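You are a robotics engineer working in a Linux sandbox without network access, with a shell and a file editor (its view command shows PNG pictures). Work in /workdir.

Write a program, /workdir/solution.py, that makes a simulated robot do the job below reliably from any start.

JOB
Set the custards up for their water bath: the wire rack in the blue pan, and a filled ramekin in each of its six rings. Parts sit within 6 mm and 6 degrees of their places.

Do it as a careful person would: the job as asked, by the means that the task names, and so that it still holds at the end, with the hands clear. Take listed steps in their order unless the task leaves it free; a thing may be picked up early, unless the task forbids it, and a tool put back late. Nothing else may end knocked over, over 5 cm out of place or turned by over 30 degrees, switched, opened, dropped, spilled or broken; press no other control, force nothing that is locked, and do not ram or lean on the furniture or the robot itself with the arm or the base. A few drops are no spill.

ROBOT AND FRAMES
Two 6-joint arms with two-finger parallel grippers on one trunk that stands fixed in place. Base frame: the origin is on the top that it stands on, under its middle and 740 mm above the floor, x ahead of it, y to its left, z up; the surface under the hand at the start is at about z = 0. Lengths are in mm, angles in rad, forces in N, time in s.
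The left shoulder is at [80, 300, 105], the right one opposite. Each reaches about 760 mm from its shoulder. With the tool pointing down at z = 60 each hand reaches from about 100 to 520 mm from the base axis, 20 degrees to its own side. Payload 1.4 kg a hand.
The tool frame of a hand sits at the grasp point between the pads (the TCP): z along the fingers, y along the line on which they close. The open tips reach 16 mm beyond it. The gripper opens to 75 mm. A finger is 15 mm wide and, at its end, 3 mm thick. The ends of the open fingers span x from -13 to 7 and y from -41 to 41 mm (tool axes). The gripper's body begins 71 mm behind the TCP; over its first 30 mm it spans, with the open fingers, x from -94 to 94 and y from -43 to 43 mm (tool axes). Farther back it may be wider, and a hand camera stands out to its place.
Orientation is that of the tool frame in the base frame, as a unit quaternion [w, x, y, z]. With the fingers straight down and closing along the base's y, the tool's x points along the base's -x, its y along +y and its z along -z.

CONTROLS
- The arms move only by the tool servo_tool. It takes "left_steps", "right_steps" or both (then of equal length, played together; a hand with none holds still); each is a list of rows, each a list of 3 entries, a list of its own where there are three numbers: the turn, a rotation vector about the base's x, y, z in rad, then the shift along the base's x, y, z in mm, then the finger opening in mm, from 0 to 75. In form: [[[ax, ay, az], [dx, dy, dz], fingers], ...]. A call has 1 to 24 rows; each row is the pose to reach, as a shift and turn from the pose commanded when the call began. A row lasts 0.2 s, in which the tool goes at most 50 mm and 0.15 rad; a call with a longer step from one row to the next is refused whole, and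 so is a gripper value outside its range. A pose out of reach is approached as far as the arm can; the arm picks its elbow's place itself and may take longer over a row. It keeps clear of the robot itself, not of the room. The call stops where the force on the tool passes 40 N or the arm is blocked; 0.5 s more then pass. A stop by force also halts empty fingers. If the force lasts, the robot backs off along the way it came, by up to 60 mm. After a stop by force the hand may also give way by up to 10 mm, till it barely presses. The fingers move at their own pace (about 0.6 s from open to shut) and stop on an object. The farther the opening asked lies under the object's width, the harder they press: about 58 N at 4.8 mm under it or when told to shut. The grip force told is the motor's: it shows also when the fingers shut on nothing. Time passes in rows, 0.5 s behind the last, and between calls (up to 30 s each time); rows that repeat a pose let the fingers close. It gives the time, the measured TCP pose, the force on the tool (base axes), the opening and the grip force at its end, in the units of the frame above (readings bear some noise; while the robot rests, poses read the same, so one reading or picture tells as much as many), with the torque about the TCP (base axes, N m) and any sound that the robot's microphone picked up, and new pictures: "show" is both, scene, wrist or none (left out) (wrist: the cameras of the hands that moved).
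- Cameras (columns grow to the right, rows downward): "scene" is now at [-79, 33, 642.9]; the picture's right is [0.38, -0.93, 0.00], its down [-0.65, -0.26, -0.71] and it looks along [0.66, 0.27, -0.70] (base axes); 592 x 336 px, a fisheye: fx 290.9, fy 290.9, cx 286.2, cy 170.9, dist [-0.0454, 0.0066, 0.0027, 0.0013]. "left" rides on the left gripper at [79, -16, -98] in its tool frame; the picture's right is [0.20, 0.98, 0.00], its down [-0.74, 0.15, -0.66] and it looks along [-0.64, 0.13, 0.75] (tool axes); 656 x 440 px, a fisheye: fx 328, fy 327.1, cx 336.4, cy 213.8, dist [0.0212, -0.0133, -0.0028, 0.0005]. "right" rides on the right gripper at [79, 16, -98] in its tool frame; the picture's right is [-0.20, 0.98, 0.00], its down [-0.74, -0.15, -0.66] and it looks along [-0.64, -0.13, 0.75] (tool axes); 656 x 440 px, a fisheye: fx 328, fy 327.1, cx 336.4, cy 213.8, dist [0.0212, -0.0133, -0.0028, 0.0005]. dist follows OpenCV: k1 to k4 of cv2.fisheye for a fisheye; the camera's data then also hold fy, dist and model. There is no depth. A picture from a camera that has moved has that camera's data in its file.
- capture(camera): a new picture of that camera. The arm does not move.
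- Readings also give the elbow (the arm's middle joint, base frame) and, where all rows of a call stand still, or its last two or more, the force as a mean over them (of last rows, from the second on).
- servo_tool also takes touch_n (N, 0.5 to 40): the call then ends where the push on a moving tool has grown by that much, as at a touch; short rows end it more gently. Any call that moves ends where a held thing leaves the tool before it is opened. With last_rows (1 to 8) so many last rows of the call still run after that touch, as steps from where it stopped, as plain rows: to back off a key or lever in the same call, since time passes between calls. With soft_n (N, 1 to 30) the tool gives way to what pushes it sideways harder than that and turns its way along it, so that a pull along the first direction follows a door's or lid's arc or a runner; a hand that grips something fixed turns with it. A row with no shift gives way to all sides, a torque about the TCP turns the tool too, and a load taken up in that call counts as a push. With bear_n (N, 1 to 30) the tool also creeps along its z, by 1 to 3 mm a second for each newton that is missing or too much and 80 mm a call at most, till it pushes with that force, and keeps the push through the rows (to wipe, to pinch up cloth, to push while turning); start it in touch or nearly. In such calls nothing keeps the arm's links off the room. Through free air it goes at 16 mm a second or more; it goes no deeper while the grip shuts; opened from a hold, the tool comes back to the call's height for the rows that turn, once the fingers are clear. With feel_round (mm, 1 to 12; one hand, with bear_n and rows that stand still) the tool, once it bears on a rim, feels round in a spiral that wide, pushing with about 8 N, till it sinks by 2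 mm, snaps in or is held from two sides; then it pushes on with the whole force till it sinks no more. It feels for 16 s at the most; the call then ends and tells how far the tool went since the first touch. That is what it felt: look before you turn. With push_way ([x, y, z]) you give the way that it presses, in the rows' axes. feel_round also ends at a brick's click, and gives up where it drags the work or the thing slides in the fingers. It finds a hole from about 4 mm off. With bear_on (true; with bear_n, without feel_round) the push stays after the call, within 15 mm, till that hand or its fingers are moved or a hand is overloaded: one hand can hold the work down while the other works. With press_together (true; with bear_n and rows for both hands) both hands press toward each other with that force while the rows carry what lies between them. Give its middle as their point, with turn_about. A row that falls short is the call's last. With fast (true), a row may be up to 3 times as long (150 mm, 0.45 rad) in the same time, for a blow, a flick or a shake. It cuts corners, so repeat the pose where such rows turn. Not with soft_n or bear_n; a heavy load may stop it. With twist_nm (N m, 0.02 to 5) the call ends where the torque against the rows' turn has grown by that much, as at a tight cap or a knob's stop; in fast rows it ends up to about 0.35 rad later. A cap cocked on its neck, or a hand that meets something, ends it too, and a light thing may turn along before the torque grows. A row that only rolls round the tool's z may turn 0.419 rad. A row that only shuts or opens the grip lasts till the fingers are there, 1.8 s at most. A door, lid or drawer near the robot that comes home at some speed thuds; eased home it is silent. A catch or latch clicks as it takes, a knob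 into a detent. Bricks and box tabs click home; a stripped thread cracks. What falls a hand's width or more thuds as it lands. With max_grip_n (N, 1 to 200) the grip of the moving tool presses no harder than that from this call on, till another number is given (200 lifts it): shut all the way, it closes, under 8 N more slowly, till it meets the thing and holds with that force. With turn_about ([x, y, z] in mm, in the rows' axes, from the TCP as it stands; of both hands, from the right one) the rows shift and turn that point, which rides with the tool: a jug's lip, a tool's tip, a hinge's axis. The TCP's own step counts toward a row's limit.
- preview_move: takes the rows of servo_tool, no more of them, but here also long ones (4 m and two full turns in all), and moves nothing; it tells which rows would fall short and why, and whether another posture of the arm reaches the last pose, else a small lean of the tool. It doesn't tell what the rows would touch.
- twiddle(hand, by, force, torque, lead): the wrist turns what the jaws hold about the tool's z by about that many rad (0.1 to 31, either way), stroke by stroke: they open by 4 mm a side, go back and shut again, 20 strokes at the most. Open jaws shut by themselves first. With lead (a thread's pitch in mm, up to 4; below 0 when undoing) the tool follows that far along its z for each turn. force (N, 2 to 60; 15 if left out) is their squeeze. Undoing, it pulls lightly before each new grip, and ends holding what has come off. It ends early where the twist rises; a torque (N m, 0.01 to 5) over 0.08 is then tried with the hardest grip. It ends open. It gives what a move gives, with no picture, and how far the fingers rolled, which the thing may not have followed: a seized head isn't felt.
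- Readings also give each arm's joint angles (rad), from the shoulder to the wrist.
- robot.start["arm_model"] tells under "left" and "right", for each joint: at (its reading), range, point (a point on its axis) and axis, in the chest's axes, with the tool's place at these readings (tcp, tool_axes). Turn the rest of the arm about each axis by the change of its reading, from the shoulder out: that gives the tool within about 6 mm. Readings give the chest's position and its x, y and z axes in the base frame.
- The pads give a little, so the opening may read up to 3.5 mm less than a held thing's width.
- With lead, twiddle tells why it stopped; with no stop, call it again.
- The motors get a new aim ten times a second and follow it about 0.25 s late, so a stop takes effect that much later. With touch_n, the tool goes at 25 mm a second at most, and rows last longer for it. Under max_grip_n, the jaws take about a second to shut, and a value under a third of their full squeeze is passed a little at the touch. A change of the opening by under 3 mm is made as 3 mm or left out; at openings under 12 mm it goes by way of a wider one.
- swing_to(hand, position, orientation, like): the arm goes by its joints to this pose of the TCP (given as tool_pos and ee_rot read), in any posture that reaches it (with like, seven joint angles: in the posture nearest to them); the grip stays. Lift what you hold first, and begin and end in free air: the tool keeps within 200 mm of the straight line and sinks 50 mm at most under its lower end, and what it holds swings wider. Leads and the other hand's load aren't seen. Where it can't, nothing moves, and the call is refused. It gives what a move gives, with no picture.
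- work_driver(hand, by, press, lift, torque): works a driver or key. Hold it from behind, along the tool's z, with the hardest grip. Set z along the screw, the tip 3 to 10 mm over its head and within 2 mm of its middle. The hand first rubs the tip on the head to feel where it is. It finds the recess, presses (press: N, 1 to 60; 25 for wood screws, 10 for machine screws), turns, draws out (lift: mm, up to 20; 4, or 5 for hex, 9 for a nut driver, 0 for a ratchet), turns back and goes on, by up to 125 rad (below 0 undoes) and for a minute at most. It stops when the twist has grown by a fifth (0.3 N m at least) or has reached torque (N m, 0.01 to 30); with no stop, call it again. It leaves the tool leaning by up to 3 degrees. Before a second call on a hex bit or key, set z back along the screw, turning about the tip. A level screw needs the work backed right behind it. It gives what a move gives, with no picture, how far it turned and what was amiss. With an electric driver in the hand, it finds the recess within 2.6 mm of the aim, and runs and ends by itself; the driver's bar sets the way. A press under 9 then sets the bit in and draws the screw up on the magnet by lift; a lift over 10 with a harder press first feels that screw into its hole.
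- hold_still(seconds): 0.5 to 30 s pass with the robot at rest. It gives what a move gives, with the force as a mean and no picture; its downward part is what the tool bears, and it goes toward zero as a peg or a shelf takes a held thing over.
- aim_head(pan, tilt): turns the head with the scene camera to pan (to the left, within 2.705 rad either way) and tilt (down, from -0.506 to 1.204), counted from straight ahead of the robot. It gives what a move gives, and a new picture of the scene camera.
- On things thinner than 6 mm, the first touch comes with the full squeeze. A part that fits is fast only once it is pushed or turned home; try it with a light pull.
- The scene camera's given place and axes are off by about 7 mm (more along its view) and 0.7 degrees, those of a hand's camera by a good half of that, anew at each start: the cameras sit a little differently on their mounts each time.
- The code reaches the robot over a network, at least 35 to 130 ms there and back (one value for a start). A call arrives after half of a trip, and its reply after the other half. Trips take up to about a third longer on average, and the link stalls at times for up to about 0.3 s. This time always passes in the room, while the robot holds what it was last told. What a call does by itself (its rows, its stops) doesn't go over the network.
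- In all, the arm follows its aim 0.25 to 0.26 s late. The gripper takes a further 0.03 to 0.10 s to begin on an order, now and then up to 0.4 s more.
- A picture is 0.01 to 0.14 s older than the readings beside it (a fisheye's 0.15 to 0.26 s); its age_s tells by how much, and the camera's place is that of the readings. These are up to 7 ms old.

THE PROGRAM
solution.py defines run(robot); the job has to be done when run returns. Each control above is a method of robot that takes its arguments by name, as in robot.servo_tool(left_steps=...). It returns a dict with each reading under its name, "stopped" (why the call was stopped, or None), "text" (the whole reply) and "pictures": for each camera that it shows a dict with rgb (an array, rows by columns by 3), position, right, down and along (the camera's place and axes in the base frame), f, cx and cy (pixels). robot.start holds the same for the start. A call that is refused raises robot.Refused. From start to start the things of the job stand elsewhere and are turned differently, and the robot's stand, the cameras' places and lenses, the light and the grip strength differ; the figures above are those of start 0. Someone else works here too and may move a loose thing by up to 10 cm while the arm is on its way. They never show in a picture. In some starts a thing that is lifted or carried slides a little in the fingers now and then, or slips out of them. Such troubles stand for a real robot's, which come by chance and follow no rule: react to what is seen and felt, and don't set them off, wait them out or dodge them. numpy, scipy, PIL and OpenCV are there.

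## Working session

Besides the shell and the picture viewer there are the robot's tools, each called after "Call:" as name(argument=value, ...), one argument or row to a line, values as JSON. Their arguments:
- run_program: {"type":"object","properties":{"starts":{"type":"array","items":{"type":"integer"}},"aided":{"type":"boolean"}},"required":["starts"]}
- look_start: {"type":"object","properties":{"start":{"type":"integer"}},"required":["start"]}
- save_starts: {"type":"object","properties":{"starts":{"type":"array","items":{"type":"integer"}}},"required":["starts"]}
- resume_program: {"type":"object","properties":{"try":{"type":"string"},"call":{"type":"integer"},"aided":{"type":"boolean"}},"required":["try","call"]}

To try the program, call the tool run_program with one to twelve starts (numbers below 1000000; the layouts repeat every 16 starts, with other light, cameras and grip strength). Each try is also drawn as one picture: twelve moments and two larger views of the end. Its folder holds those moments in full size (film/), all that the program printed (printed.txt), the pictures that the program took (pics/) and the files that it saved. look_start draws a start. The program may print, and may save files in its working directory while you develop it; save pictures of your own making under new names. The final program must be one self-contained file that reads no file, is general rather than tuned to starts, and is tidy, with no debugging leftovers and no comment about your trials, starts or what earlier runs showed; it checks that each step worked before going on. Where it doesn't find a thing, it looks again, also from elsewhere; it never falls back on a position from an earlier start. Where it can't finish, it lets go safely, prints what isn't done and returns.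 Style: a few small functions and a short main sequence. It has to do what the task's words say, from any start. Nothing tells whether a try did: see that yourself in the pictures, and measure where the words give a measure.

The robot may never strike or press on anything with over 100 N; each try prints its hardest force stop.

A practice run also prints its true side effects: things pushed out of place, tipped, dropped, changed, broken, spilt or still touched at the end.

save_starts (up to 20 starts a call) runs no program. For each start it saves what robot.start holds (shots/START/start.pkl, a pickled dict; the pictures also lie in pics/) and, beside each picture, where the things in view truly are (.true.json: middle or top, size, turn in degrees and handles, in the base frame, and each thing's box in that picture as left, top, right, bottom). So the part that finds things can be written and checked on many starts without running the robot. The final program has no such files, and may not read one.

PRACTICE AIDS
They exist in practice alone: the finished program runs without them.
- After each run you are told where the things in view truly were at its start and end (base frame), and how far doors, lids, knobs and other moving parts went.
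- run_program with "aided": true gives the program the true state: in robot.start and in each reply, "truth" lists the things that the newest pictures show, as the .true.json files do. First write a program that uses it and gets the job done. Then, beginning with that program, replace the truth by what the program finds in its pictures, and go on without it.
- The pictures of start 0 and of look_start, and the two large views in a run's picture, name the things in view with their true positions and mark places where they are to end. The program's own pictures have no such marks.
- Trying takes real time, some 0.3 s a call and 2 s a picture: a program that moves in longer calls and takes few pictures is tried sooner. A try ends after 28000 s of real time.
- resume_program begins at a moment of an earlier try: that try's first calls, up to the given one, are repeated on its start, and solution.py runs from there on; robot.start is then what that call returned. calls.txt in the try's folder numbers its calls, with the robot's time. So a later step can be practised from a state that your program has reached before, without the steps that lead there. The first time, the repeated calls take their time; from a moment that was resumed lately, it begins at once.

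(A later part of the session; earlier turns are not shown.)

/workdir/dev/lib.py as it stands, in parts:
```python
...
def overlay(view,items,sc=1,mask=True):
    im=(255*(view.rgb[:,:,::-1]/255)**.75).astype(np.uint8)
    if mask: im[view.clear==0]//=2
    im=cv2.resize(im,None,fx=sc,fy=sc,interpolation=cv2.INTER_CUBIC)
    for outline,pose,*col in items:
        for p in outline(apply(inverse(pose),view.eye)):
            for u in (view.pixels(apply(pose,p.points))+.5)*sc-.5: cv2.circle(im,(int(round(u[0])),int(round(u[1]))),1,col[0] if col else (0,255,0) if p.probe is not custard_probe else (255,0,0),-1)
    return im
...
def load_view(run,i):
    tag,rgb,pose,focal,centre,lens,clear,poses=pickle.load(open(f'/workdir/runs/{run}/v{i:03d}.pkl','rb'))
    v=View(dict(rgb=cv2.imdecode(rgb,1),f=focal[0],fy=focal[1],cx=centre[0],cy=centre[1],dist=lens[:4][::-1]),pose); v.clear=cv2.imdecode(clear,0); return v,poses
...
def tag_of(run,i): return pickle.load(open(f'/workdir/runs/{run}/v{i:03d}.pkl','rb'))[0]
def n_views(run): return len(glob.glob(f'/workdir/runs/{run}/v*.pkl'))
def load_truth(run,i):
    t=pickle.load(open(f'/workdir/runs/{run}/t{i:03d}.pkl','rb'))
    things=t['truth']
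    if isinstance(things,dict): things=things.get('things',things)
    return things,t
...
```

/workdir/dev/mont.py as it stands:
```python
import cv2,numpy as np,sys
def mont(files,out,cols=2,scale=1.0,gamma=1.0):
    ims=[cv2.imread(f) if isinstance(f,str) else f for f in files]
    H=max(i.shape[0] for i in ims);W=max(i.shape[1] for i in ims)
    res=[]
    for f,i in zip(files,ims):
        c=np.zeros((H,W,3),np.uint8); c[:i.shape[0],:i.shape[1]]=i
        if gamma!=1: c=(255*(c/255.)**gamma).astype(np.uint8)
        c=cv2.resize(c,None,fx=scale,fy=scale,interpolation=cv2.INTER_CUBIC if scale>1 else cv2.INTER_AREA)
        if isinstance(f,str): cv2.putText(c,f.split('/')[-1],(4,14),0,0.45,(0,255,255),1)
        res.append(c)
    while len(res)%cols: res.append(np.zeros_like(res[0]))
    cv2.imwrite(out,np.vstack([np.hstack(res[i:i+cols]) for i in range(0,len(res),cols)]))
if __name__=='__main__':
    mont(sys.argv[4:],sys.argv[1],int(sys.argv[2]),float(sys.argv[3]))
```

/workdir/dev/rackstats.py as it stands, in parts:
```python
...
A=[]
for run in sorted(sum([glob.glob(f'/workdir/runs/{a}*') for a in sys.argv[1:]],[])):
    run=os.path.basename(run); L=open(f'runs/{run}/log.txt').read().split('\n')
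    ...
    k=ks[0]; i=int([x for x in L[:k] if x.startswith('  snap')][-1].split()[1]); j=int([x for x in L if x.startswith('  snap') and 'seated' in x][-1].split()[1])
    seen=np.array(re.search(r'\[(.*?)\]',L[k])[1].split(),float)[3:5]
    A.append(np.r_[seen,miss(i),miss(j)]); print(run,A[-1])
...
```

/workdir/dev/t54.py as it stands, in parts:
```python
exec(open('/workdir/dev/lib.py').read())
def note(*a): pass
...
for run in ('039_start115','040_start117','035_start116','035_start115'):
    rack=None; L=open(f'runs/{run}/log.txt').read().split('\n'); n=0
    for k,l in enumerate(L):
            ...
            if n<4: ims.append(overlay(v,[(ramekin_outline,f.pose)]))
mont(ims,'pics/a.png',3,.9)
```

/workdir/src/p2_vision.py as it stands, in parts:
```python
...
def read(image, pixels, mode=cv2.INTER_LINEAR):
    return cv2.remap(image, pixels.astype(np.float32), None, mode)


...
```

Call:
run_program(
  starts=[120,121,122,123,124,125,126,127,128,129,130,131],
  aided=true,
)

```text
start 120: the program crashed; ended at 1434 s after 807 calls; force stops 0; side effects: none; picture: runs/043_start120/film.png
truly, at the start (base frame, mm): enamel pan middle [372.0, 227.0, 25.0], turned -89.0 degrees; wire rack middle [383.0, 575.0, 47.0], turned -1.0 degrees; filled ramekin middle [155.0, -192.0, 31.0], turned -168.0 degrees; filled ramekin middle [408.0, -235.0, 31.0], turned 175.0 degrees; filled ramekin middle [534.0, -227.0, 29.0], turned -128.0 degrees; filled ramekin middle [219.0, -52.0, 34.0], turned -21.0 degrees; filled ramekin middle [338.0, -52.0, 34.0], turned 2.0 degrees; filled ramekin middle [544.0, -68.0, 24.0], turned -13.0 degrees; bath leaflet middle [609.0, 232.0, 133.0], turned -88.0 degrees; ramekin board middle [338.0,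 -111.0, 5.0], turned -90.0 degrees
truly, at the end (base frame, mm): enamel pan middle [372.0, 227.0, 25.0], turned -89.0 degrees; wire rack middle [371.0, 227.0, 51.0], turned -89.0 degrees; filled ramekin middle [428.0, 119.0, 37.0], turned -167.0 degrees; filled ramekin middle [316.0, 335.0, 37.0], turned -57.0 degrees; filled ramekin middle [316.0, 227.0, 37.0], turned 3.0 degrees; filled ramekin middle [425.0, 335.0, 37.0], turned 51.0 degrees; filled ramekin middle [426.0, 227.0, 37.0], turned 68.0 degrees; filled ramekin middle [220.0, 147.0, 44.0], turned 89.0 degrees; ramekin board middle [338.0, -111.0, 5.0], turned -90.0 degrees
Setback: the hand is held up
Setback: the hand is held up
Setback: the hand is held up
Setback: dropped on purpose
Setback: dropped on purpose
Setback: the hand is held up
Setback: dropped on purpose
Setback: the hand is held up
Setback: stopped in row 7 (left hand): the held thing left the tool; the commanded pose is now the measured one
Setback: dropped on purpose
Setback: dropped on purpose
Setback: the hand cannot get at the ramekin
Setback: a ramekin is not where it was seen
Setback: a ramekin is not where it was seen
Setback: a ramekin is not where it was seen
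Setback: the hand is held up
too many setbacks

start 121: the program ran to its end; ended at 1021 s after 660 calls; force stops 0; side effects: none; picture: runs/043_start121/film.png
truly, at the start (base frame, mm): enamel pan middle [386.0, 235.0, 25.0], turned -86.0 degrees; wire rack middle [414.0, 566.0, 47.0], turned 0.0 degrees; filled ramekin middle [154.0, -203.0, 31.0], turned -103.0 degrees; filled ramekin middle [292.0, -192.0, 34.0], turned -127.0 degrees; filled ramekin middle [480.0, -151.0, 34.0], turned -6.0 degrees; filled ramekin middle [129.0, 4.0, 29.0], turned -28.0 degrees; filled ramekin middle [329.0, -27.0, 34.0], turned 4.0 degrees; filled ramekin middle [447.0, -22.0, 34.0], turned 27.0 degrees; bath leaflet middle [623.0, 230.0, 133.0], turned -90.0 degrees; ramekin board middle [331.0, -86.0, 5.0], turned -88.0 degrees
truly, at the end (base frame, mm): enamel pan middle [386.0, 235.0, 25.0], turned -86.0 degrees; wire rack middle [386.0, 236.0, 51.0], turned -85.0 degrees; filled ramekin middle [324.0, 339.0, 37.0], turned 126.0 degrees; filled ramekin middle [335.0, 231.0, 37.0], turned -15.0 degrees; filled ramekin middle [343.0, 123.0, 37.0], turned 96.0 degrees; filled ramekin middle [433.0, 347.0, 37.0], turned 153.0 degrees; filled ramekin middle [442.0, 239.0, 37.0], turned 16.0 degrees; filled ramekin middle [448.0, 133.0, 37.0], turned -151.0 degrees; ramekin board middle [331.0, -86.0, 5.0], turned -88.0 degrees
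Setback: dropped on purpose
Setback: dropped on purpose
Setback: dropped on purpose
Setback: dropped on purpose
Setback: dropped on purpose
The rack and all six ramekins are set.

start 122: the program crashed; ended at 913 s after 474 calls; force stops 0; side effects: none; picture: runs/043_start122/film.png
truly, at the start (base frame, mm): enamel pan middle [373.0, 244.0, 25.0], turned -95.0 degrees; wire rack middle [340.0, 570.0, 47.0], turned -8.0 degrees; filled ramekin middle [163.0, -135.0, 32.0], turned 86.0 degrees; filled ramekin middle [340.0, -150.0, 34.0], turned -64.0 degrees; filled ramekin middle [499.0, -212.0, 30.0], turned 144.0 degrees; filled ramekin middle [140.0, 11.0, 30.0], turned 41.0 degrees; filled ramekin middle [335.0, -31.0, 34.0], turned 5.0 degrees; filled ramekin middle [524.0, -53.0, 30.0], turned 150.0 degrees; bath leaflet middle [623.0, 230.0, 133.0], turned -90.0 degrees; ramekin board middle [338.0, -90.0, 5.0], turned -87.0 degrees
truly, at the end (base frame, mm): enamel pan middle [373.0, 244.0, 25.0], turned -95.0 degrees; wire rack middle [376.0, 243.0, 51.0], turned -95.0 degrees; filled ramekin middle [104.0, -103.0, 24.0], turned 81.0 degrees; filled ramekin middle [228.0, -61.0, 34.0], turned -37.0 degrees; filled ramekin middle [499.0, -212.0, 30.0], turned 144.0 degrees; filled ramekin middle [317.0, 246.0, 53.0], turned 131.0 degrees; filled ramekin middle [206.0, -82.0, 83.0], turned 13.0 degrees; filled ramekin middle [188.0, 74.0, 24.0], turned -97.0 degrees; bath leaflet middle [623.0, 230.0, 133.0], turned -90.0 degrees; ramekin board middle [338.0, -90.0, 5.0], turned -87.0 degrees
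Setback: dropped on purpose
Setback: cannot tell whether ring 5 is empty
Setback: cannot tell whether ring 5 is empty
Setback: cannot tell whether ring 5 is empty
Setback: cannot tell whether ring 5 is empty
Setback: cannot tell whether ring 5 is empty
Setback: cannot tell whether ring 5 is empty
Setback: cannot tell whether ring 5 is empty
Setback: dropped on purpose
Setback: dropped on purpose
Setback: cannot see the ramekin
Setback: dropped on purpose
Setback: cannot tell whether ring 5 is empty
Setback: cannot tell whether ring 5 is empty
Setback: cannot tell whether ring 5 is empty
Setback: cannot see the ramekin
too many setbacks

start 123: the program crashed; ended at 2051 s after 1041 calls; force stops 0; side effects: none; picture: runs/043_start123/film.png
truly, at the start (base frame, mm): enamel pan middle [338.0, 166.0, 25.0], turned -88.0 degrees; wire rack middle [299.0, 530.0, 47.0], turned -5.0 degrees; filled ramekin middle [163.0, -94.0, 34.0], turned -92.0 degrees; filled ramekin middle [318.0, -204.0, 34.0], turned -67.0 degrees; filled ramekin middle [490.0, -236.0, 33.0], turned 177.0 degrees; filled ramekin middle [133.0, 44.0, 24.0], turned 116.0 degrees; filled ramekin middle [318.0, -86.0, 34.0], turned 2.0 degrees; filled ramekin middle [453.0, -113.0, 34.0], turned -163.0 degrees; ramekin board middle [318.0, -145.0, 5.0], turned -90.0 degrees; bath leaflet middle [573.0, 180.0, 133.0], turned -90.0 degrees
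truly, at the end (base frame, mm): enamel pan middle [339.0, 166.0, 25.0], turned -88.0 degrees; wire rack middle [339.0, 165.0, 51.0], turned -88.0 degrees; filled ramekin middle [188.0, 48.0, 40.0], turned 163.0 degrees; filled ramekin middle [397.0, 60.0, 37.0], turned 118.0 degrees; filled ramekin middle [282.0, 272.0, 37.0], turned 74.0 degrees; filled ramekin middle [185.0, 188.0, 40.0], turned -119.0 degrees; filled ramekin middle [394.0, 168.0, 37.0], turned 143.0 degrees; filled ramekin middle [389.0, 276.0, 37.0], turned -125.0 degrees; ramekin board middle [318.0, -145.0, 5.0], turned -90.0 degrees; bath leaflet middle [573.0, 180.0, 133.0], turned -90.0 degrees
Setback: the ramekin has been moved
Setback: stopped in row 7 (left hand): the held thing left the tool; the commanded pose is now the measured one
Setback: dropped on purpose
Setback: dropped on purpose
Setback: dropped on purpose
Setback: dropped on purpose
Setback: stopped in row 4 (right hand): the held thing left the tool; the commanded pose is now the measured one
Setback: a ramekin is not where it was seen
Setback: a ramekin is not where it was seen
Setback: a ramekin is not where it was seen
Setback: the hand is held up
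Setback: cannot find another ramekin
Setback: cannot find another ramekin
Setback: cannot find another ramekin
Setback: cannot find another ramekin
Setback: cannot find another ramekin
too many setbacks

start 124: the program crashed; ended at 1659 s after 878 calls; force stops 0; side effects: none; picture: runs/043_start124/film.png
truly, at the start (base frame, mm): enamel pan middle [374.0, 209.0, 25.0], turned -90.0 degrees; wire rack middle [362.0, 578.0, 47.0], turned -1.0 degrees; filled ramekin middle [192.0, -230.0, 30.0], turned -34.0 degrees; filled ramekin middle [364.0, -245.0, 24.0], turned -92.0 degrees; filled ramekin middle [474.0, -187.0, 34.0], turned -178.0 degrees; filled ramekin middle [232.0, -34.0, 34.0], turned -21.0 degrees; filled ramekin middle [351.0, -34.0, 34.0], turned 2.0 degrees; filled ramekin middle [469.0, -33.0, 34.0], turned 25.0 degrees; bath leaflet middle [623.0, 230.0, 133.0], turned -90.0 degrees; ramekin board middle [351.0, -93.0, 5.0], turned -90.0 degrees
truly, at the end (base frame, mm): 
Setback: cannot see the rack
Setback: dropped on purpose
Setback: dropped on purpose
Setback: dropped on purpose
Setback: dropped on purpose
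Setback: dropped on purpose
Setback: a ramekin is not where it was seen
Setback: cannot find another ramekin
Setback: a ramekin is not where it was seen
Setback: a ramekin is not where it was seen
Setback: cannot find another ramekin
Setback: a ramekin is not where it was seen
Setback: a ramekin is not where it was seen
Setback: cannot find another ramekin
Setback: a ramekin is not where it was seen
Setback: cannot find another ramekin
too many setbacks

start 125: the program crashed; ended at 2524 s after 1203 calls; force stops 0; side effects: none; picture: runs/043_start125/film.png
truly, at the start (base frame, mm): enamel pan middle [368.0, 230.0, 25.0], turned -90.0 degrees; wire rack middle [371.0, 572.0, 47.0], turned -2.0 degrees; filled ramekin middle [155.0, -164.0, 24.0], turned 94.0 degrees; filled ramekin middle [388.0, -151.0, 34.0], turned -70.0 degrees; filled ramekin middle [519.0, -218.0, 32.0], turned -81.0 degrees; filled ramekin middle [259.0, -16.0, 34.0], turned 34.0 degrees; filled ramekin middle [394.0, -32.0, 34.0], turned -1.0 degrees; filled ramekin middle [513.0, -38.0, 34.0], turned 22.0 degrees; bath leaflet middle [599.0, 234.0, 133.0], turned -91.0 degrees; ramekin board middle [391.0, -92.0, 5.0], turned -93.0 degrees
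truly, at the end (base frame, mm): enamel pan middle [368.0, 230.0, 25.0], turned -90.0 degrees; wire rack middle [366.0, 228.0, 51.0], turned -90.0 degrees; filled ramekin middle [420.0, 228.0, 37.0], turned -154.0 degrees; filled ramekin middle [421.0, 120.0, 37.0], turned 82.0 degrees; filled ramekin middle [311.0, 228.0, 37.0], turned 48.0 degrees; filled ramekin middle [219.0, 249.0, 40.0], turned -127.0 degrees; filled ramekin middle [421.0, 334.0, 37.0], turned 96.0 degrees; filled ramekin middle [312.0, 336.0, 37.0], turned 178.0 degrees; ramekin board middle [391.0, -91.0, 5.0], turned -93.0 degrees; bath leaflet middle [599.0, 234.0, 133.0], turned -91.0 degrees
Setback: the rack does not sit in the middle of the pan
Setback: dropped on purpose
Setback: dropped on purpose
Setback: cannot see the ramekin
Setback: dropped on purpose
Setback: dropped on purpose
Setback: cannot find another ramekin
Setback: cannot find another ramekin
Setback: cannot find another ramekin
Setback: cannot find another ramekin
Setback: cannot find another ramekin
Setback: cannot find another ramekin
Setback: cannot find another ramekin
Setback: cannot find another ramekin
Setback: cannot find another ramekin
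Setback: cannot find another ramekin
too many setbacks

start 126: the program crashed; ended at 2255 s after 1033 calls; force stops 0; side effects: none; picture: runs/043_start126/film.png
truly, at the start (base frame, mm): enamel pan middle [376.0, 243.0, 25.0], turned -89.0 degrees; wire rack middle [346.0, 551.0, 47.0], turned 5.0 degrees; filled ramekin middle [302.0, -207.0, 34.0], turned 145.0 degrees; filled ramekin middle [433.0, -197.0, 34.0], turned 9.0 degrees; filled ramekin middle [589.0, -175.0, 30.0], turned -179.0 degrees; filled ramekin middle [206.0, -15.0, 30.0], turned 62.0 degrees; filled ramekin middle [397.0, -46.0, 34.0], turned 4.0 degrees; filled ramekin middle [599.0, -66.0, 24.0], turned -10.0 degrees; ramekin board middle [398.0, -105.0, 5.0], turned -88.0 degrees; bath leaflet middle [631.0, 242.0, 133.0], turned -91.0 degrees
truly, at the end (base frame, mm): enamel pan middle [376.0, 243.0, 25.0], turned -89.0 degrees; wire rack middle [377.0, 242.0, 51.0], turned -89.0 degrees; filled ramekin middle [433.0, 135.0, 37.0], turned -140.0 degrees; filled ramekin middle [207.0, 181.0, 40.0], turned 97.0 degrees; filled ramekin middle [322.0, 240.0, 37.0], turned -60.0 degrees; filled ramekin middle [430.0, 351.0, 37.0], turned 154.0 degrees; filled ramekin middle [429.0, 245.0, 37.0], turned 69.0 degrees; filled ramekin middle [322.0, 349.0, 37.0], turned 158.0 degrees; ramekin board middle [398.0, -105.0, 5.0], turned -88.0 degrees
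Setback: cannot see the rack
Setback: dropped on purpose
Setback: dropped on purpose
Setback: dropped on purpose
Setback: dropped on purpose
Setback: dropped on purpose
Setback: cannot find another ramekin
Setback: cannot find another ramekin
Setback: cannot find another ramekin
Setback: a ramekin is not where it was seen
Setback: cannot find another ramekin
Setback: cannot find another ramekin
Setback: cannot find another ramekin
Setback: cannot find another ramekin
Setback: cannot find another ramekin
Setback: cannot find another ramekin
too many setbacks

start 127: the program crashed; ended at 2523 s after 1179 calls; force stops 0; side effects: none; picture: runs/043_start127/film.png
truly, at the start (base frame, mm): enamel pan middle [377.0, 248.0, 25.0], turned -92.0 degrees; wire rack middle [370.0, 565.0, 47.0], turned 2.0 degrees; filled ramekin middle [228.0, -181.0, 34.0], turned -84.0 degrees; filled ramekin middle [383.0, -180.0, 34.0], turned -66.0 degrees; filled ramekin middle [530.0, -181.0, 31.0], turned -84.0 degrees; filled ramekin middle [123.0, -24.0, 24.0], turned 88.0 degrees; filled ramekin middle [333.0, -49.0, 34.0], turned 8.0 degrees; filled ramekin middle [451.0, -36.0, 34.0], turned 31.0 degrees; ramekin board middle [340.0, -108.0, 5.0], turned -84.0 degrees; bath leaflet middle [627.0, 219.0, 133.0], turned -89.0 degrees
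truly, at the end (base frame, mm): enamel pan middle [377.0, 248.0, 25.0], turned -92.0 degrees; wire rack middle [377.0, 247.0, 51.0], turned -92.0 degrees; filled ramekin middle [427.0, 137.0, 37.0], turned 54.0 degrees; filled ramekin middle [328.0, 358.0, 37.0], turned 115.0 degrees; filled ramekin middle [324.0, 249.0, 37.0], turned 9.0 degrees; filled ramekin middle [435.0, 354.0, 37.0], turned -96.0 degrees; filled ramekin middle [284.0, 33.0, 40.0], turned 5.0 degrees; filled ramekin middle [431.0, 245.0, 37.0], turned 82.0 degrees; ramekin board middle [340.0, -108.0, 5.0], turned -84.0 degrees
Setback: dropped on purpose
Setback: dropped on purpose
Setback: dropped on purpose
Setback: dropped on purpose
Setback: dropped on purpose
Setback: cannot find another ramekin
Setback: cannot find another ramekin
Setback: cannot find another ramekin
Setback: cannot find another ramekin
Setback: cannot find another ramekin
Setback: cannot find another ramekin
Setback: cannot find another ramekin
Setback: cannot find another ramekin
Setback: cannot find another ramekin
Setback: cannot find another ramekin
Setback: cannot find another ramekin
too many setbacks

start 128: the program ran to its end; ended at 1383 s after 787 calls; force stops 0; side effects: none; picture: runs/043_start128/film.png
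truly, at the start (base frame, mm): enamel pan middle [395.0, 216.0, 25.0], turned -91.0 degrees; wire rack middle [358.0, 568.0, 47.0], turned -3.0 degrees; filled ramekin middle [194.0, -211.0, 31.0], turned -54.0 degrees; filled ramekin middle [355.0, -171.0, 34.0], turned -76.0 degrees; filled ramekin middle [472.0, -189.0, 34.0], turned -53.0 degrees; filled ramekin middle [174.0, 28.0, 24.0], turned -96.0 degrees; filled ramekin middle [373.0, -53.0, 34.0], turned -7.0 degrees; filled ramekin middle [491.0, -72.0, 34.0], turned 16.0 degrees; ramekin board middle [364.0, -112.0, 5.0], turned -99.0 degrees; bath leaflet middle [623.0, 230.0, 133.0], turned -90.0 degrees
truly, at the end (base frame, mm): enamel pan middle [395.0, 216.0, 25.0], turned -91.0 degrees; wire rack middle [396.0, 217.0, 51.0], turned -90.0 degrees; filled ramekin middle [449.0, 107.0, 37.0], turned -66.0 degrees; filled ramekin middle [343.0, 326.0, 37.0], turned 94.0 degrees; filled ramekin middle [341.0, 218.0, 37.0], turned 101.0 degrees; filled ramekin middle [451.0, 326.0, 37.0], turned -28.0 degrees; filled ramekin middle [450.0, 217.0, 37.0], turned 127.0 degrees; filled ramekin middle [341.0, 111.0, 37.0], turned -174.0 degrees; ramekin board middle [364.0, -112.0, 5.0], turned -99.0 degrees
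Setback: dropped on purpose
Setback: dropped on purpose
Setback: dropped on purpose
Setback: dropped on purpose
Setback: a ramekin is not where it was seen
Setback: a ramekin is not where it was seen
Setback: a ramekin is not where it was seen
Setback: a ramekin is not where it was seen
Setback: the hand cannot get at the ramekin
Setback: a ramekin is not where it was seen
Setback: a ramekin is not where it was seen
Setback: a ramekin is not where it was seen
Setback: a ramekin is not where it was seen
Setback: a ramekin is not where it was seen
Setback: a ramekin is not where it was seen
The rack and all six ramekins are set.

start 129: the program crashed; ended at 1013 s after 571 calls; force stops 0; side effects: none; picture: runs/043_start129/film.png
truly, at the start (base frame, mm): enamel pan middle [376.0, 221.0, 25.0], turned -89.0 degrees; wire rack middle [354.0, 580.0, 47.0], turned -5.0 degrees; filled ramekin middle [211.0, -231.0, 24.0], turned -176.0 degrees; filled ramekin middle [345.0, -165.0, 34.0], turned -75.0 degrees; filled ramekin middle [537.0, -241.0, 29.0], turned 157.0 degrees; filled ramekin middle [178.0, 101.0, 24.0], turned 7.0 degrees; filled ramekin middle [361.0, -47.0, 34.0], turned -6.0 degrees; filled ramekin middle [479.0, -64.0, 34.0], turned 17.0 degrees; ramekin board middle [353.0, -106.0, 5.0], turned -98.0 degrees; bath leaflet middle [623.0, 230.0, 133.0], turned -90.0 degrees
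truly, at the end (base frame, mm): enamel pan middle [376.0, 221.0, 25.0], turned -89.0 degrees; wire rack middle [378.0, 223.0, 51.0], turned -89.0 degrees; filled ramekin middle [433.0, 115.0, 37.0], turned -58.0 degrees; filled ramekin middle [432.0, 225.0, 37.0], turned 119.0 degrees; filled ramekin middle [538.0, -241.0, 29.0], turned 157.0 degrees; filled ramekin middle [223.0, 144.0, 43.0], turned 38.0 degrees; filled ramekin middle [430.0, 331.0, 37.0], turned 160.0 degrees; filled ramekin middle [207.0, -85.0, 34.0], turned 7.0 degrees; ramekin board middle [353.0, -106.0, 5.0], turned -98.0 degrees
Setback: dropped on purpose
Setback: a ramekin is not where it was seen
Setback: a ramekin is not where it was seen
Setback: dropped on purpose
Setback: a ramekin is not where it was seen
Setback: a ramekin is not where it was seen
Setback: a ramekin is not where it was seen
Setback: dropped on purpose
Setback: a ramekin is not where it was seen
Setback: a ramekin is not where it was seen
Setback: a ramekin is not where it was seen
Setback: dropped on purpose
Setback: a ramekin is not where it was seen
Setback: a ramekin is not where it was seen
Setback: a ramekin is not where it was seen
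Setback: dropped on purpose
too many setbacks

start 130: the program ran to its end; ended at 1106 s after 697 calls; force stops 0; side effects: none; picture: runs/043_start130/film.png
truly, at the start (base frame, mm): enamel pan middle [369.0, 240.0, 25.0], turned -88.0 degrees; wire rack middle [353.0, 549.0, 47.0], turned 0.0 degrees; filled ramekin middle [165.0, -206.0, 30.0], turned 12.0 degrees; filled ramekin middle [326.0, -152.0, 34.0], turned -75.0 degrees; filled ramekin middle [468.0, -247.0, 30.0], turned 55.0 degrees; filled ramekin middle [188.0, 108.0, 24.0], turned -96.0 degrees; filled ramekin middle [344.0, -35.0, 34.0], turned -6.0 degrees; filled ramekin middle [528.0, -106.0, 30.0], turned -141.0 degrees; bath leaflet middle [630.0, 223.0, 133.0], turned -89.0 degrees; ramekin board middle [335.0, -93.0, 5.0], turned -98.0 degrees
truly, at the end (base frame, mm): enamel pan middle [369.0, 240.0, 25.0], turned -88.0 degrees; wire rack middle [369.0, 242.0, 51.0], turned -89.0 degrees; filled ramekin middle [312.0, 349.0, 37.0], turned 149.0 degrees; filled ramekin middle [424.0, 134.0, 37.0], turned -30.0 degrees; filled ramekin middle [317.0, 133.0, 37.0], turned 158.0 degrees; filled ramekin middle [420.0, 352.0, 37.0], turned -30.0 degrees; filled ramekin middle [425.0, 243.0, 37.0], turned 10.0 degrees; filled ramekin middle [314.0, 240.0, 37.0], turned 1.0 degrees; ramekin board middle [334.0, -96.0, 5.0], turned -97.0 degrees
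Setback: dropped on purpose
Setback: dropped on purpose
Setback: dropped on purpose
Setback: dropped on purpose
Setback: dropped on purpose
The rack and all six ramekins are set.

start 131: the program crashed; ended at 2518 s after 1217 calls; force stops 0; side effects: none; picture: runs/043_start131/film.png
truly, at the start (base frame, mm): enamel pan middle [370.0, 217.0, 25.0], turned -89.0 degrees; wire rack middle [341.0, 539.0, 47.0], turned 5.0 degrees; filled ramekin middle [227.0, -235.0, 30.0], turned -98.0 degrees; filled ramekin middle [338.0, -238.0, 30.0], turned 91.0 degrees; filled ramekin middle [509.0, -221.0, 34.0], turned 65.0 degrees; filled ramekin middle [242.0, -38.0, 34.0], turned -25.0 degrees; filled ramekin middle [360.0, -47.0, 34.0], turned -2.0 degrees; filled ramekin middle [479.0, -55.0, 34.0], turned 21.0 degrees; ramekin board middle [356.0, -106.0, 5.0], turned -94.0 degrees; bath leaflet middle [623.0, 230.0, 133.0], turned -90.0 degrees
truly, at the end (base frame, mm): enamel pan middle [371.0, 217.0, 25.0], turned -89.0 degrees; wire rack middle [372.0, 217.0, 51.0], turned -89.0 degrees; filled ramekin middle [429.0, 109.0, 37.0], turned -7.0 degrees; filled ramekin middle [318.0, 324.0, 37.0], turned -136.0 degrees; filled ramekin middle [319.0, 216.0, 37.0], turned 150.0 degrees; filled ramekin middle [221.0, 233.0, 40.0], turned 85.0 degrees; filled ramekin middle [426.0, 325.0, 37.0], turned -164.0 degrees; filled ramekin middle [427.0, 219.0, 37.0], turned 129.0 degrees; ramekin board middle [356.0, -106.0, 5.0], turned -94.0 degrees
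Setback: dropped on purpose
Setback: stopped in row 7 (left hand): the held thing left the tool; the commanded pose is now the measured one
Setback: dropped on purpose
Setback: stopped in row 5 (right hand): the held thing left the tool; the commanded pose is now the measured one
Setback: dropped on purpose
Setback: dropped on purpose
Setback: dropped on purpose
Setback: cannot find another ramekin
Setback: cannot find another ramekin
Setback: cannot find another ramekin
Setback: cannot find another ramekin
Setback: cannot find another ramekin
Setback: cannot find another ramekin
Setback: cannot find another ramekin
Setback: cannot find another ramekin
Setback: cannot find another ramekin
too many setbacks
```

```bash
cd /workdir && cat > dev/drops.py <<'E'
exec(open('/workdir/dev/lib.py').read())
import re
np.set_printoptions(precision=0)
for run in sorted(sum([glob.glob(f'/workdir/runs/{a}*') for a in sys.argv[1:]],[])):
    run=os.path.basename(run); L=open(f'runs/{run}/log.txt').read().split('\n'); print('==',run)
    T=lambda i: load_truth(run,i)
    for k,l in enumerate(L):
        nat='left the tool' in l and l.startswith('SETB')
        if l.startswith('DROP') or nat:
            at=re.search(r'\[(.*?)\]',L[k-1] if nat else l)[1].split()[:3]
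            prev=[int(x.split()[1]) for x in L[:k] if x.startswith('  snap')][-1]
            nxt=[int(x.split()[1]) for x in L[k:] if x.startswith('  snap')]
            th,_=T(prev)
            heads=[i for i in range(prev,-1,-1) if T(i)[1]['camera']=='scene']; before=[x for x in T(heads[0])[0] if 'filled' in x['name']]
            pan=[x for x in T(heads[0])[0] if 'pan' in x['name']][0]['centre']
            after=None
            for i in nxt:
                if T(i)[1]['camera']=='scene': after=[x for x in T(i)[0] if 'filled' in x['name']]; break
            p=np.array(at,float)
            new=[(x['centre'],x['tilt']) for x in after or [] if all(np.linalg.norm(np.subtract(x['centre'],y['centre']))>4 for y in before)]
            print('  ','NAT ' if nat else 'drop',p,'rel pan',p[:2]-pan[:2],'->',new, '  <<<<<<<<' if any(t>45 for c,t in new) else '')
E
python3 dev/drops.py 043 035
```

```text
== 035_start112
   drop [189.  74. 108.] rel pan [-206. -142.] -> [([188.0, 67.0, 24.0], 0)] 
   drop [268. -99. 134.] rel pan [-127. -315.] -> [([267.0, -98.0, 34.0], 0)] 
   drop [ 256. -138.  131.] rel pan [-139. -354.] -> [([255.0, -138.0, 34.0], 0)] 
   drop [171.  62.  99.] rel pan [-224. -154.] -> [([170.0, 56.0, 24.0], 0)] 
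   drop [221. 132. 163.] rel pan [-174.  -84.] -> [([220.0, 124.0, 24.0], 0)] 
== 035_start113
   drop [156.  31.  97.] rel pan [-220. -190.] -> [([153.0, 28.0, 24.0], 0)] 
   drop [429. 220. 124.] rel pan [53. -1.] -> [([431.0, 222.0, 37.0], 0)] 
   drop [ 228. -112.  133.] rel pan [-148. -333.] -> [([227.0, -113.0, 34.0], 0)] 
   drop [231. 147. 160.] rel pan [-145.  -74.] -> [([109.0, 149.0, 24.0], 180)]   <<<<<<<<
   drop [309. 226. 132.] rel pan [-67.   5.] -> [([322.0, 220.0, 37.0], 0)] 
== 035_start114
   drop [350. 340. 157.] rel pan [-19. 100.] -> [([420.0, 352.0, 37.0], 0)] 
   drop [334. 245. 162.] rel pan [-36.   5.] -> [([318.0, 240.0, 47.0], 44)] 
   drop [241. -90.  97.] rel pan [-128. -330.] -> [([240.0, -89.0, 34.0], 0)] 
   drop [293. -86. 137.] rel pan [ -76. -326.] -> [([291.0, -86.0, 34.0], 0)] 
   drop [256. -21. 131.] rel pan [-113. -261.] -> [([256.0, -25.0, 34.0], 0)] 
== 035_start115
   drop [296. 199. 132.] rel pan [-74. -18.] -> [([316.0, 216.0, 49.0], 52)]   <<<<<<<<
   drop [177. -20. 138.] rel pan [-213. -260.] -> [([157.0, 51.0, 24.0], 0), ([93.0, -8.0, 24.0], 0)] 
== 035_start116
   drop [378. 146. 156.] rel pan [-11. -78.] -> [([317.0, 172.0, 58.0], 0)] 
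   drop [400. 135. 155.] rel pan [ 11. -89.] -> [([317.0, 172.0, 58.0], 0)] 
   drop [319. 175. 161.] rel pan [-70. -49.] -> [([317.0, 172.0, 58.0], 0)] 
   drop [294. 188. 155.] rel pan [-96. -36.] -> [([332.0, 220.0, 49.0], 35)] 
== 035_start117
   drop [207.  40. 136.] rel pan [-184. -202.] -> [([194.0, 41.0, 24.0], 0)] 
   drop [305. 258. 160.] rel pan [-86.  16.] -> [([342.0, 245.0, 53.0], 66)]   <<<<<<<<
   drop [ 279. -167.  155.] rel pan [-112. -409.] -> [([279.0, -168.0, 34.0], 0)] 
   drop [448. 243. 128.] rel pan [57.  1.] -> [([447.0, 245.0, 37.0], 0), ([341.0, 241.0, 46.0], 17)] 
   drop [453. 136.  90.] rel pan [  62. -106.] -> [([454.0, 135.0, 37.0], 0)] 
== 035_start118
   drop [231. 113. 134.] rel pan [-160. -105.] -> [([234.0, 128.0, 24.0], 0)] 
   NAT  [233. 127. 137.] rel pan [-158.  -91.] -> [([188.0, 85.0, 24.0], 0)] 
   drop [444. 216.  73.] rel pan [53. -2.] -> [([444.0, 216.0, 37.0], 0)] 
   NAT  [186.  66. 104.] rel pan [-205. -152.] -> [([208.0, 83.0, 24.0], 0)] 
   drop [361. 149. 158.] rel pan [-30. -69.] -> [([361.0, 149.0, 58.0], 0)] 
   drop [404. 131. 157.] rel pan [ 13. -87.] -> [([445.0, 110.0, 37.0], 0)] 
   drop [413. 124. 157.] rel pan [ 22. -94.] -> [([445.0, 110.0, 37.0], 0)] 
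== 035_start119
   drop [304. 250. 162.] rel pan [-24.  50.] -> [([304.0, 247.0, 58.0], 0)] 
   drop [155.   7. 156.] rel pan [-174. -193.] -> [([150.0, 4.0, 24.0], 0)] 
   drop [174.  70. 136.] rel pan [-155. -130.] -> [([174.0, 65.0, 24.0], 0)] 
   drop [270. 309. 109.] rel pan [-59. 109.] -> [([270.0, 306.0, 37.0], 0)] 
   drop [144.  35. 158.] rel pan [-186. -165.] -> [([139.0, 36.0, 24.0], 0)] 
== 043_start120
   drop [533. -70. 100.] rel pan [ 161. -297.] -> [([529.0, -68.0, 30.0], 9)] 
   drop [ 290. -100.  101.] rel pan [ -82. -327.] -> [([285.0, -103.0, 34.0], 0)] 
   drop [177. -26. 116.] rel pan [-195. -253.] -> [([176.0, -23.0, 34.0], 0)] 
   NAT  [180. -24. 140.] rel pan [-192. -250.] -> [([90.0, -24.0, 24.0], 0)] 
   drop [169.  87. 121.] rel pan [-203. -140.] -> [([154.0, 89.0, 24.0], 0)] 
   drop [244. 143. 134.] rel pan [-128.  -84.] -> [([220.0, 147.0, 44.0], 46)]   <<<<<<<<
== 043_start121
   drop [198.  83. 164.] rel pan [-188. -152.] -> [([193.0, 88.0, 24.0], 0)] 
   drop [328. 303. 160.] rel pan [-58.  68.] -> [([326.0, 303.0, 58.0], 0)] 
   drop [330. -31. 131.] rel pan [ -56. -266.] -> [([325.0, -28.0, 34.0], 0)] 
   drop [382. -76. 101.] rel pan [  -4. -310.] -> [([380.0, -72.0, 34.0], 0)] 
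   drop [452. 131. 121.] rel pan [  66. -104.] -> [([448.0, 132.0, 37.0], 0)] 
== 043_start122
   drop [283. 222. 161.] rel pan [-90. -22.] -> [([317.0, 246.0, 53.0], 82)]   <<<<<<<<
   drop [223. -57. 158.] rel pan [-150. -301.] -> [([228.0, -61.0, 34.0], 0)] 
   drop [189.  75. 136.] rel pan [-184. -169.] -> [([188.0, 74.0, 24.0], 0)] 
   drop [211. -81. 136.] rel pan [-162. -325.] -> [([206.0, -82.0, 83.0], 0)] 
== 043_start123
   NAT  [157.  97. 135.] rel pan [-181.  -69.] -> [([110.0, 78.0, 24.0], 0)] 
   drop [207.  98. 157.] rel pan [-131.  -68.] -> [([167.0, 142.0, 40.0], 82)]   <<<<<<<<
   drop [191.  76. 156.] rel pan [-147.  -90.] -> [([185.0, 185.0, 40.0], 82), ([166.0, 64.0, 24.0], 0)]   <<<<<<<<
   drop [161. -73. 134.] rel pan [-177. -239.] -> [([162.0, -77.0, 34.0], 0)] 
   drop [233. -18. 158.] rel pan [-105. -184.] -> [([217.0, -60.0, 50.0], 82)]   <<<<<<<<
   NAT  [ 316. -206.  105.] rel pan [ -22. -372.] -> [([316.0, -218.0, 34.0], 0)] 
== 043_start124
   drop [216. -64. 130.] rel pan [-158. -274.] -> [([215.0, -65.0, 34.0], 0)] 
   drop [253. 138. 162.] rel pan [-121.  -70.] -> [([129.0, 135.0, 24.0], 180)]   <<<<<<<<
   drop [210. -77. 133.] rel pan [-164. -286.] -> [([210.0, -74.0, 34.0], 0)] 
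   drop [ 299. -142.  134.] rel pan [ -75. -352.] -> [([296.0, -137.0, 34.0], 0)] 
   drop [286. 257. 157.] rel pan [-88.  48.] -> [] 
== 043_start125
   drop [254. 159. 162.] rel pan [-114.  -71.] -> [([203.0, 160.0, 40.0], 82)]   <<<<<<<<
   drop [ 172. -151.  135.] rel pan [-196. -381.] -> [([165.0, -154.0, 24.0], 0)] 
   drop [187.  70. 133.] rel pan [-181. -160.] -> [([219.0, 249.0, 40.0], 82), ([207.0, 78.0, 24.0], 0)]   <<<<<<<<
   drop [171.  46. 136.] rel pan [-197. -184.] -> [([182.0, 49.0, 24.0], 0)] 
== 043_start126
   drop [174.  -9. 103.] rel pan [-202. -252.] -> [([175.0, 8.0, 24.0], 0)] 
   drop [426. 247. 132.] rel pan [50.  4.] -> [([429.0, 245.0, 37.0], 0)] 
   drop [179. -23.  95.] rel pan [-197. -266.] -> [([178.0, -27.0, 24.0], 0)] 
   drop [251. 200. 160.] rel pan [-125.  -43.] -> [([207.0, 181.0, 40.0], 82)]   <<<<<<<<
   drop [283. 202. 133.] rel pan [-93. -41.] -> [([322.0, 240.0, 37.0], 0)] 
== 043_start127
   drop [287.  60. 162.] rel pan [ -90. -188.] -> [([284.0, 33.0, 40.0], 82)]   <<<<<<<<
   drop [211. -74. 132.] rel pan [-166. -322.] -> [([213.0, -75.0, 34.0], 0)] 
   drop [156.  56. 102.] rel pan [-221. -192.] -> [([157.0, 58.0, 24.0], 0)] 
   drop [293. -96. 134.] rel pan [ -84. -344.] -> [([290.0, -94.0, 34.0], 0)] 
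   drop [396. 150. 157.] rel pan [ 19. -98.] -> [([427.0, 137.0, 37.0], 0)] 
== 043_start128
   drop [185. -58. 127.] rel pan [-210. -274.] -> [([181.0, -56.0, 30.0], 10)] 
   drop [ 259. -138.  132.] rel pan [-136. -354.] -> [([259.0, -138.0, 34.0], 0)] 
   drop [209.  81. 161.] rel pan [-186. -135.] -> [([220.0, 75.0, 24.0], 0)] 
   drop [254. 156. 134.] rel pan [-141.  -60.] -> [([240.0, 156.0, 43.0], 46)]   <<<<<<<<
== 043_start129
   drop [241. 152. 162.] rel pan [-135.  -70.] -> [([223.0, 144.0, 43.0], 46)]   <<<<<<<<
   drop [353. -32. 130.] rel pan [ -23. -253.] -> [([362.0, -42.0, 34.0], 0)] 
   drop [333. 238. 158.] rel pan [-43.  17.] -> [([325.0, 225.0, 51.0], 30)] 
   drop [330. 150. 158.] rel pan [-46. -71.] -> [([332.0, 149.0, 58.0], 0)] 
   drop [187. -70.  98.] rel pan [-189. -291.] -> [] 
== 043_start130
   drop [315. 164. 160.] rel pan [-54. -76.] -> [([313.0, 162.0, 58.0], 0)] 
   drop [407. 247. 131.] rel pan [38.  7.] -> [([425.0, 243.0, 37.0], 0)] 
   drop [ 168. -213.  162.] rel pan [-201. -453.] -> [([174.0, -214.0, 24.0], 0)] 
   drop [ 248. -112.  150.] rel pan [-121. -352.] -> [([248.0, -113.0, 34.0], 0)] 
   drop [194.  75. 162.] rel pan [-174. -165.] -> [([202.0, 76.0, 24.0], 0)] 
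== 043_start131
   drop [248. 127. 161.] rel pan [-122.  -90.] -> [([208.0, 110.0, 40.0], 82)]   <<<<<<<<
   NAT  [159.  29.  71.] rel pan [-211. -188.] -> [([157.0, 32.0, 24.0], 0)] 
   drop [227.  95. 159.] rel pan [-143. -122.] -> [([174.0, 106.0, 24.0], 0), ([221.0, 233.0, 40.0], 82)]   <<<<<<<<
   NAT  [ 334. -244.  123.] rel pan [ -36. -461.] -> [([333.0, -257.0, 24.0], 0)] 
   drop [169.   2. 132.] rel pan [-201. -215.] -> [([146.0, 6.0, 24.0], 0)] 
   drop [303. 290. 159.] rel pan [-67.  73.] -> [([318.0, 324.0, 37.0], 0)] 
   drop [211. -85. 135.] rel pan [-160. -302.] -> [([212.0, -79.0, 34.0], 0)] 
```

```bash
cd /workdir && python3 dev/drops.py 01 02 030 031 034 036 04[12] 2>&1 | grep -B1 NAT | cut -c1-170 | head -90
```

```text
== 018_start3
   NAT  [ 510. -221.  124.] rel pan [ 140. -438.] -> [([509.0, -254.0, 30.0], 9)] 
   NAT  [143.  12. 130.] rel pan [-227. -205.] -> [([198.0, 49.0, 24.0], 0)] 
   NAT  [201.  46. 128.] rel pan [-169. -171.] -> [([190.0, 99.0, 24.0], 0)] 
== 018_start5
   NAT  [386. 240.  75.] rel pan [-5. -2.] -> [] 
--
== 019_start1
   NAT  [ 204. -232.  106.] rel pan [-172. -453.] -> [([212.0, -238.0, 24.0], 0)] 
--
== 019_start8
   NAT  [382. 580.  68.] rel pan [ 10. 354.] -> [] 
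   NAT  [ 154. -198.  121.] rel pan [-218. -425.] -> [([199.0, -198.0, 34.0], 0)] 
--
== 022_start14
   NAT  [169.  13.  67.] rel pan [-207. -230.] -> [([165.0, 14.0, 24.0], 0)] 
--
== 023_start12
   NAT  [ 473. -187.   75.] rel pan [  99. -396.] -> [([468.0, -182.0, 34.0], 0)] 
--
== 023_start8
   NAT  [222. -54.  86.] rel pan [-150. -281.] -> [] 
== 023_start9
   NAT  [191. -31. 168.] rel pan [-195. -266.] -> [([292.0, -85.0, 34.0], 0)] 
--
== 024_start17
   NAT  [ 298. -102.  164.] rel pan [-106. -373.] -> [([351.0, -171.0, 34.0], 0), ([285.0, -114.0, 34.0], 0)] 
== 024_start18
   NAT  [316. 374.  90.] rel pan [-53. 134.] -> [] 
== 024_start19
   NAT  [241. -39.  83.] rel pan [-129. -256.] -> [([236.0, -37.0, 34.0], 0)] 
--
== 024_start23
   NAT  [134.  46.  71.] rel pan [-195. -154.] -> [([135.0, 46.0, 24.0], 0)] 
--
== 024_start31
   NAT  [152.  50. 125.] rel pan [-225. -198.] -> [([129.0, 76.0, 24.0], 0)] 
   NAT  [125.  68. 110.] rel pan [-252. -180.] -> [([117.0, 89.0, 24.0], 0)] 
```

```bash
cd /workdir && cat > dev/t55.py <<'E'
exec(open('/workdir/dev/lib.py').read())
ims=[]
for s in (120,122,123,125,126,127,128,129,131):
    run=f'043_start{s}'; last=None
    for i in range(n_views(run)):
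        th,t=load_truth(run,i)
        if t['camera']=='scene' and tag_of(run,i)=='cups' and any('filled' in x['name'] and x['tilt']>40 for x in th):
            last=i; break
    if last is not None:
        v,_=load_view(run,last); im=overlay(v,[],2,False)[130:650,200:900]; cv2.putText(im,f'{s} {last}',(4,20),0,.7,(0,255,255),2); ims.append(im)
mont(ims,'pics/a.png',3,.9)
E
python3 dev/t55.py
```

```text
(no output)
```

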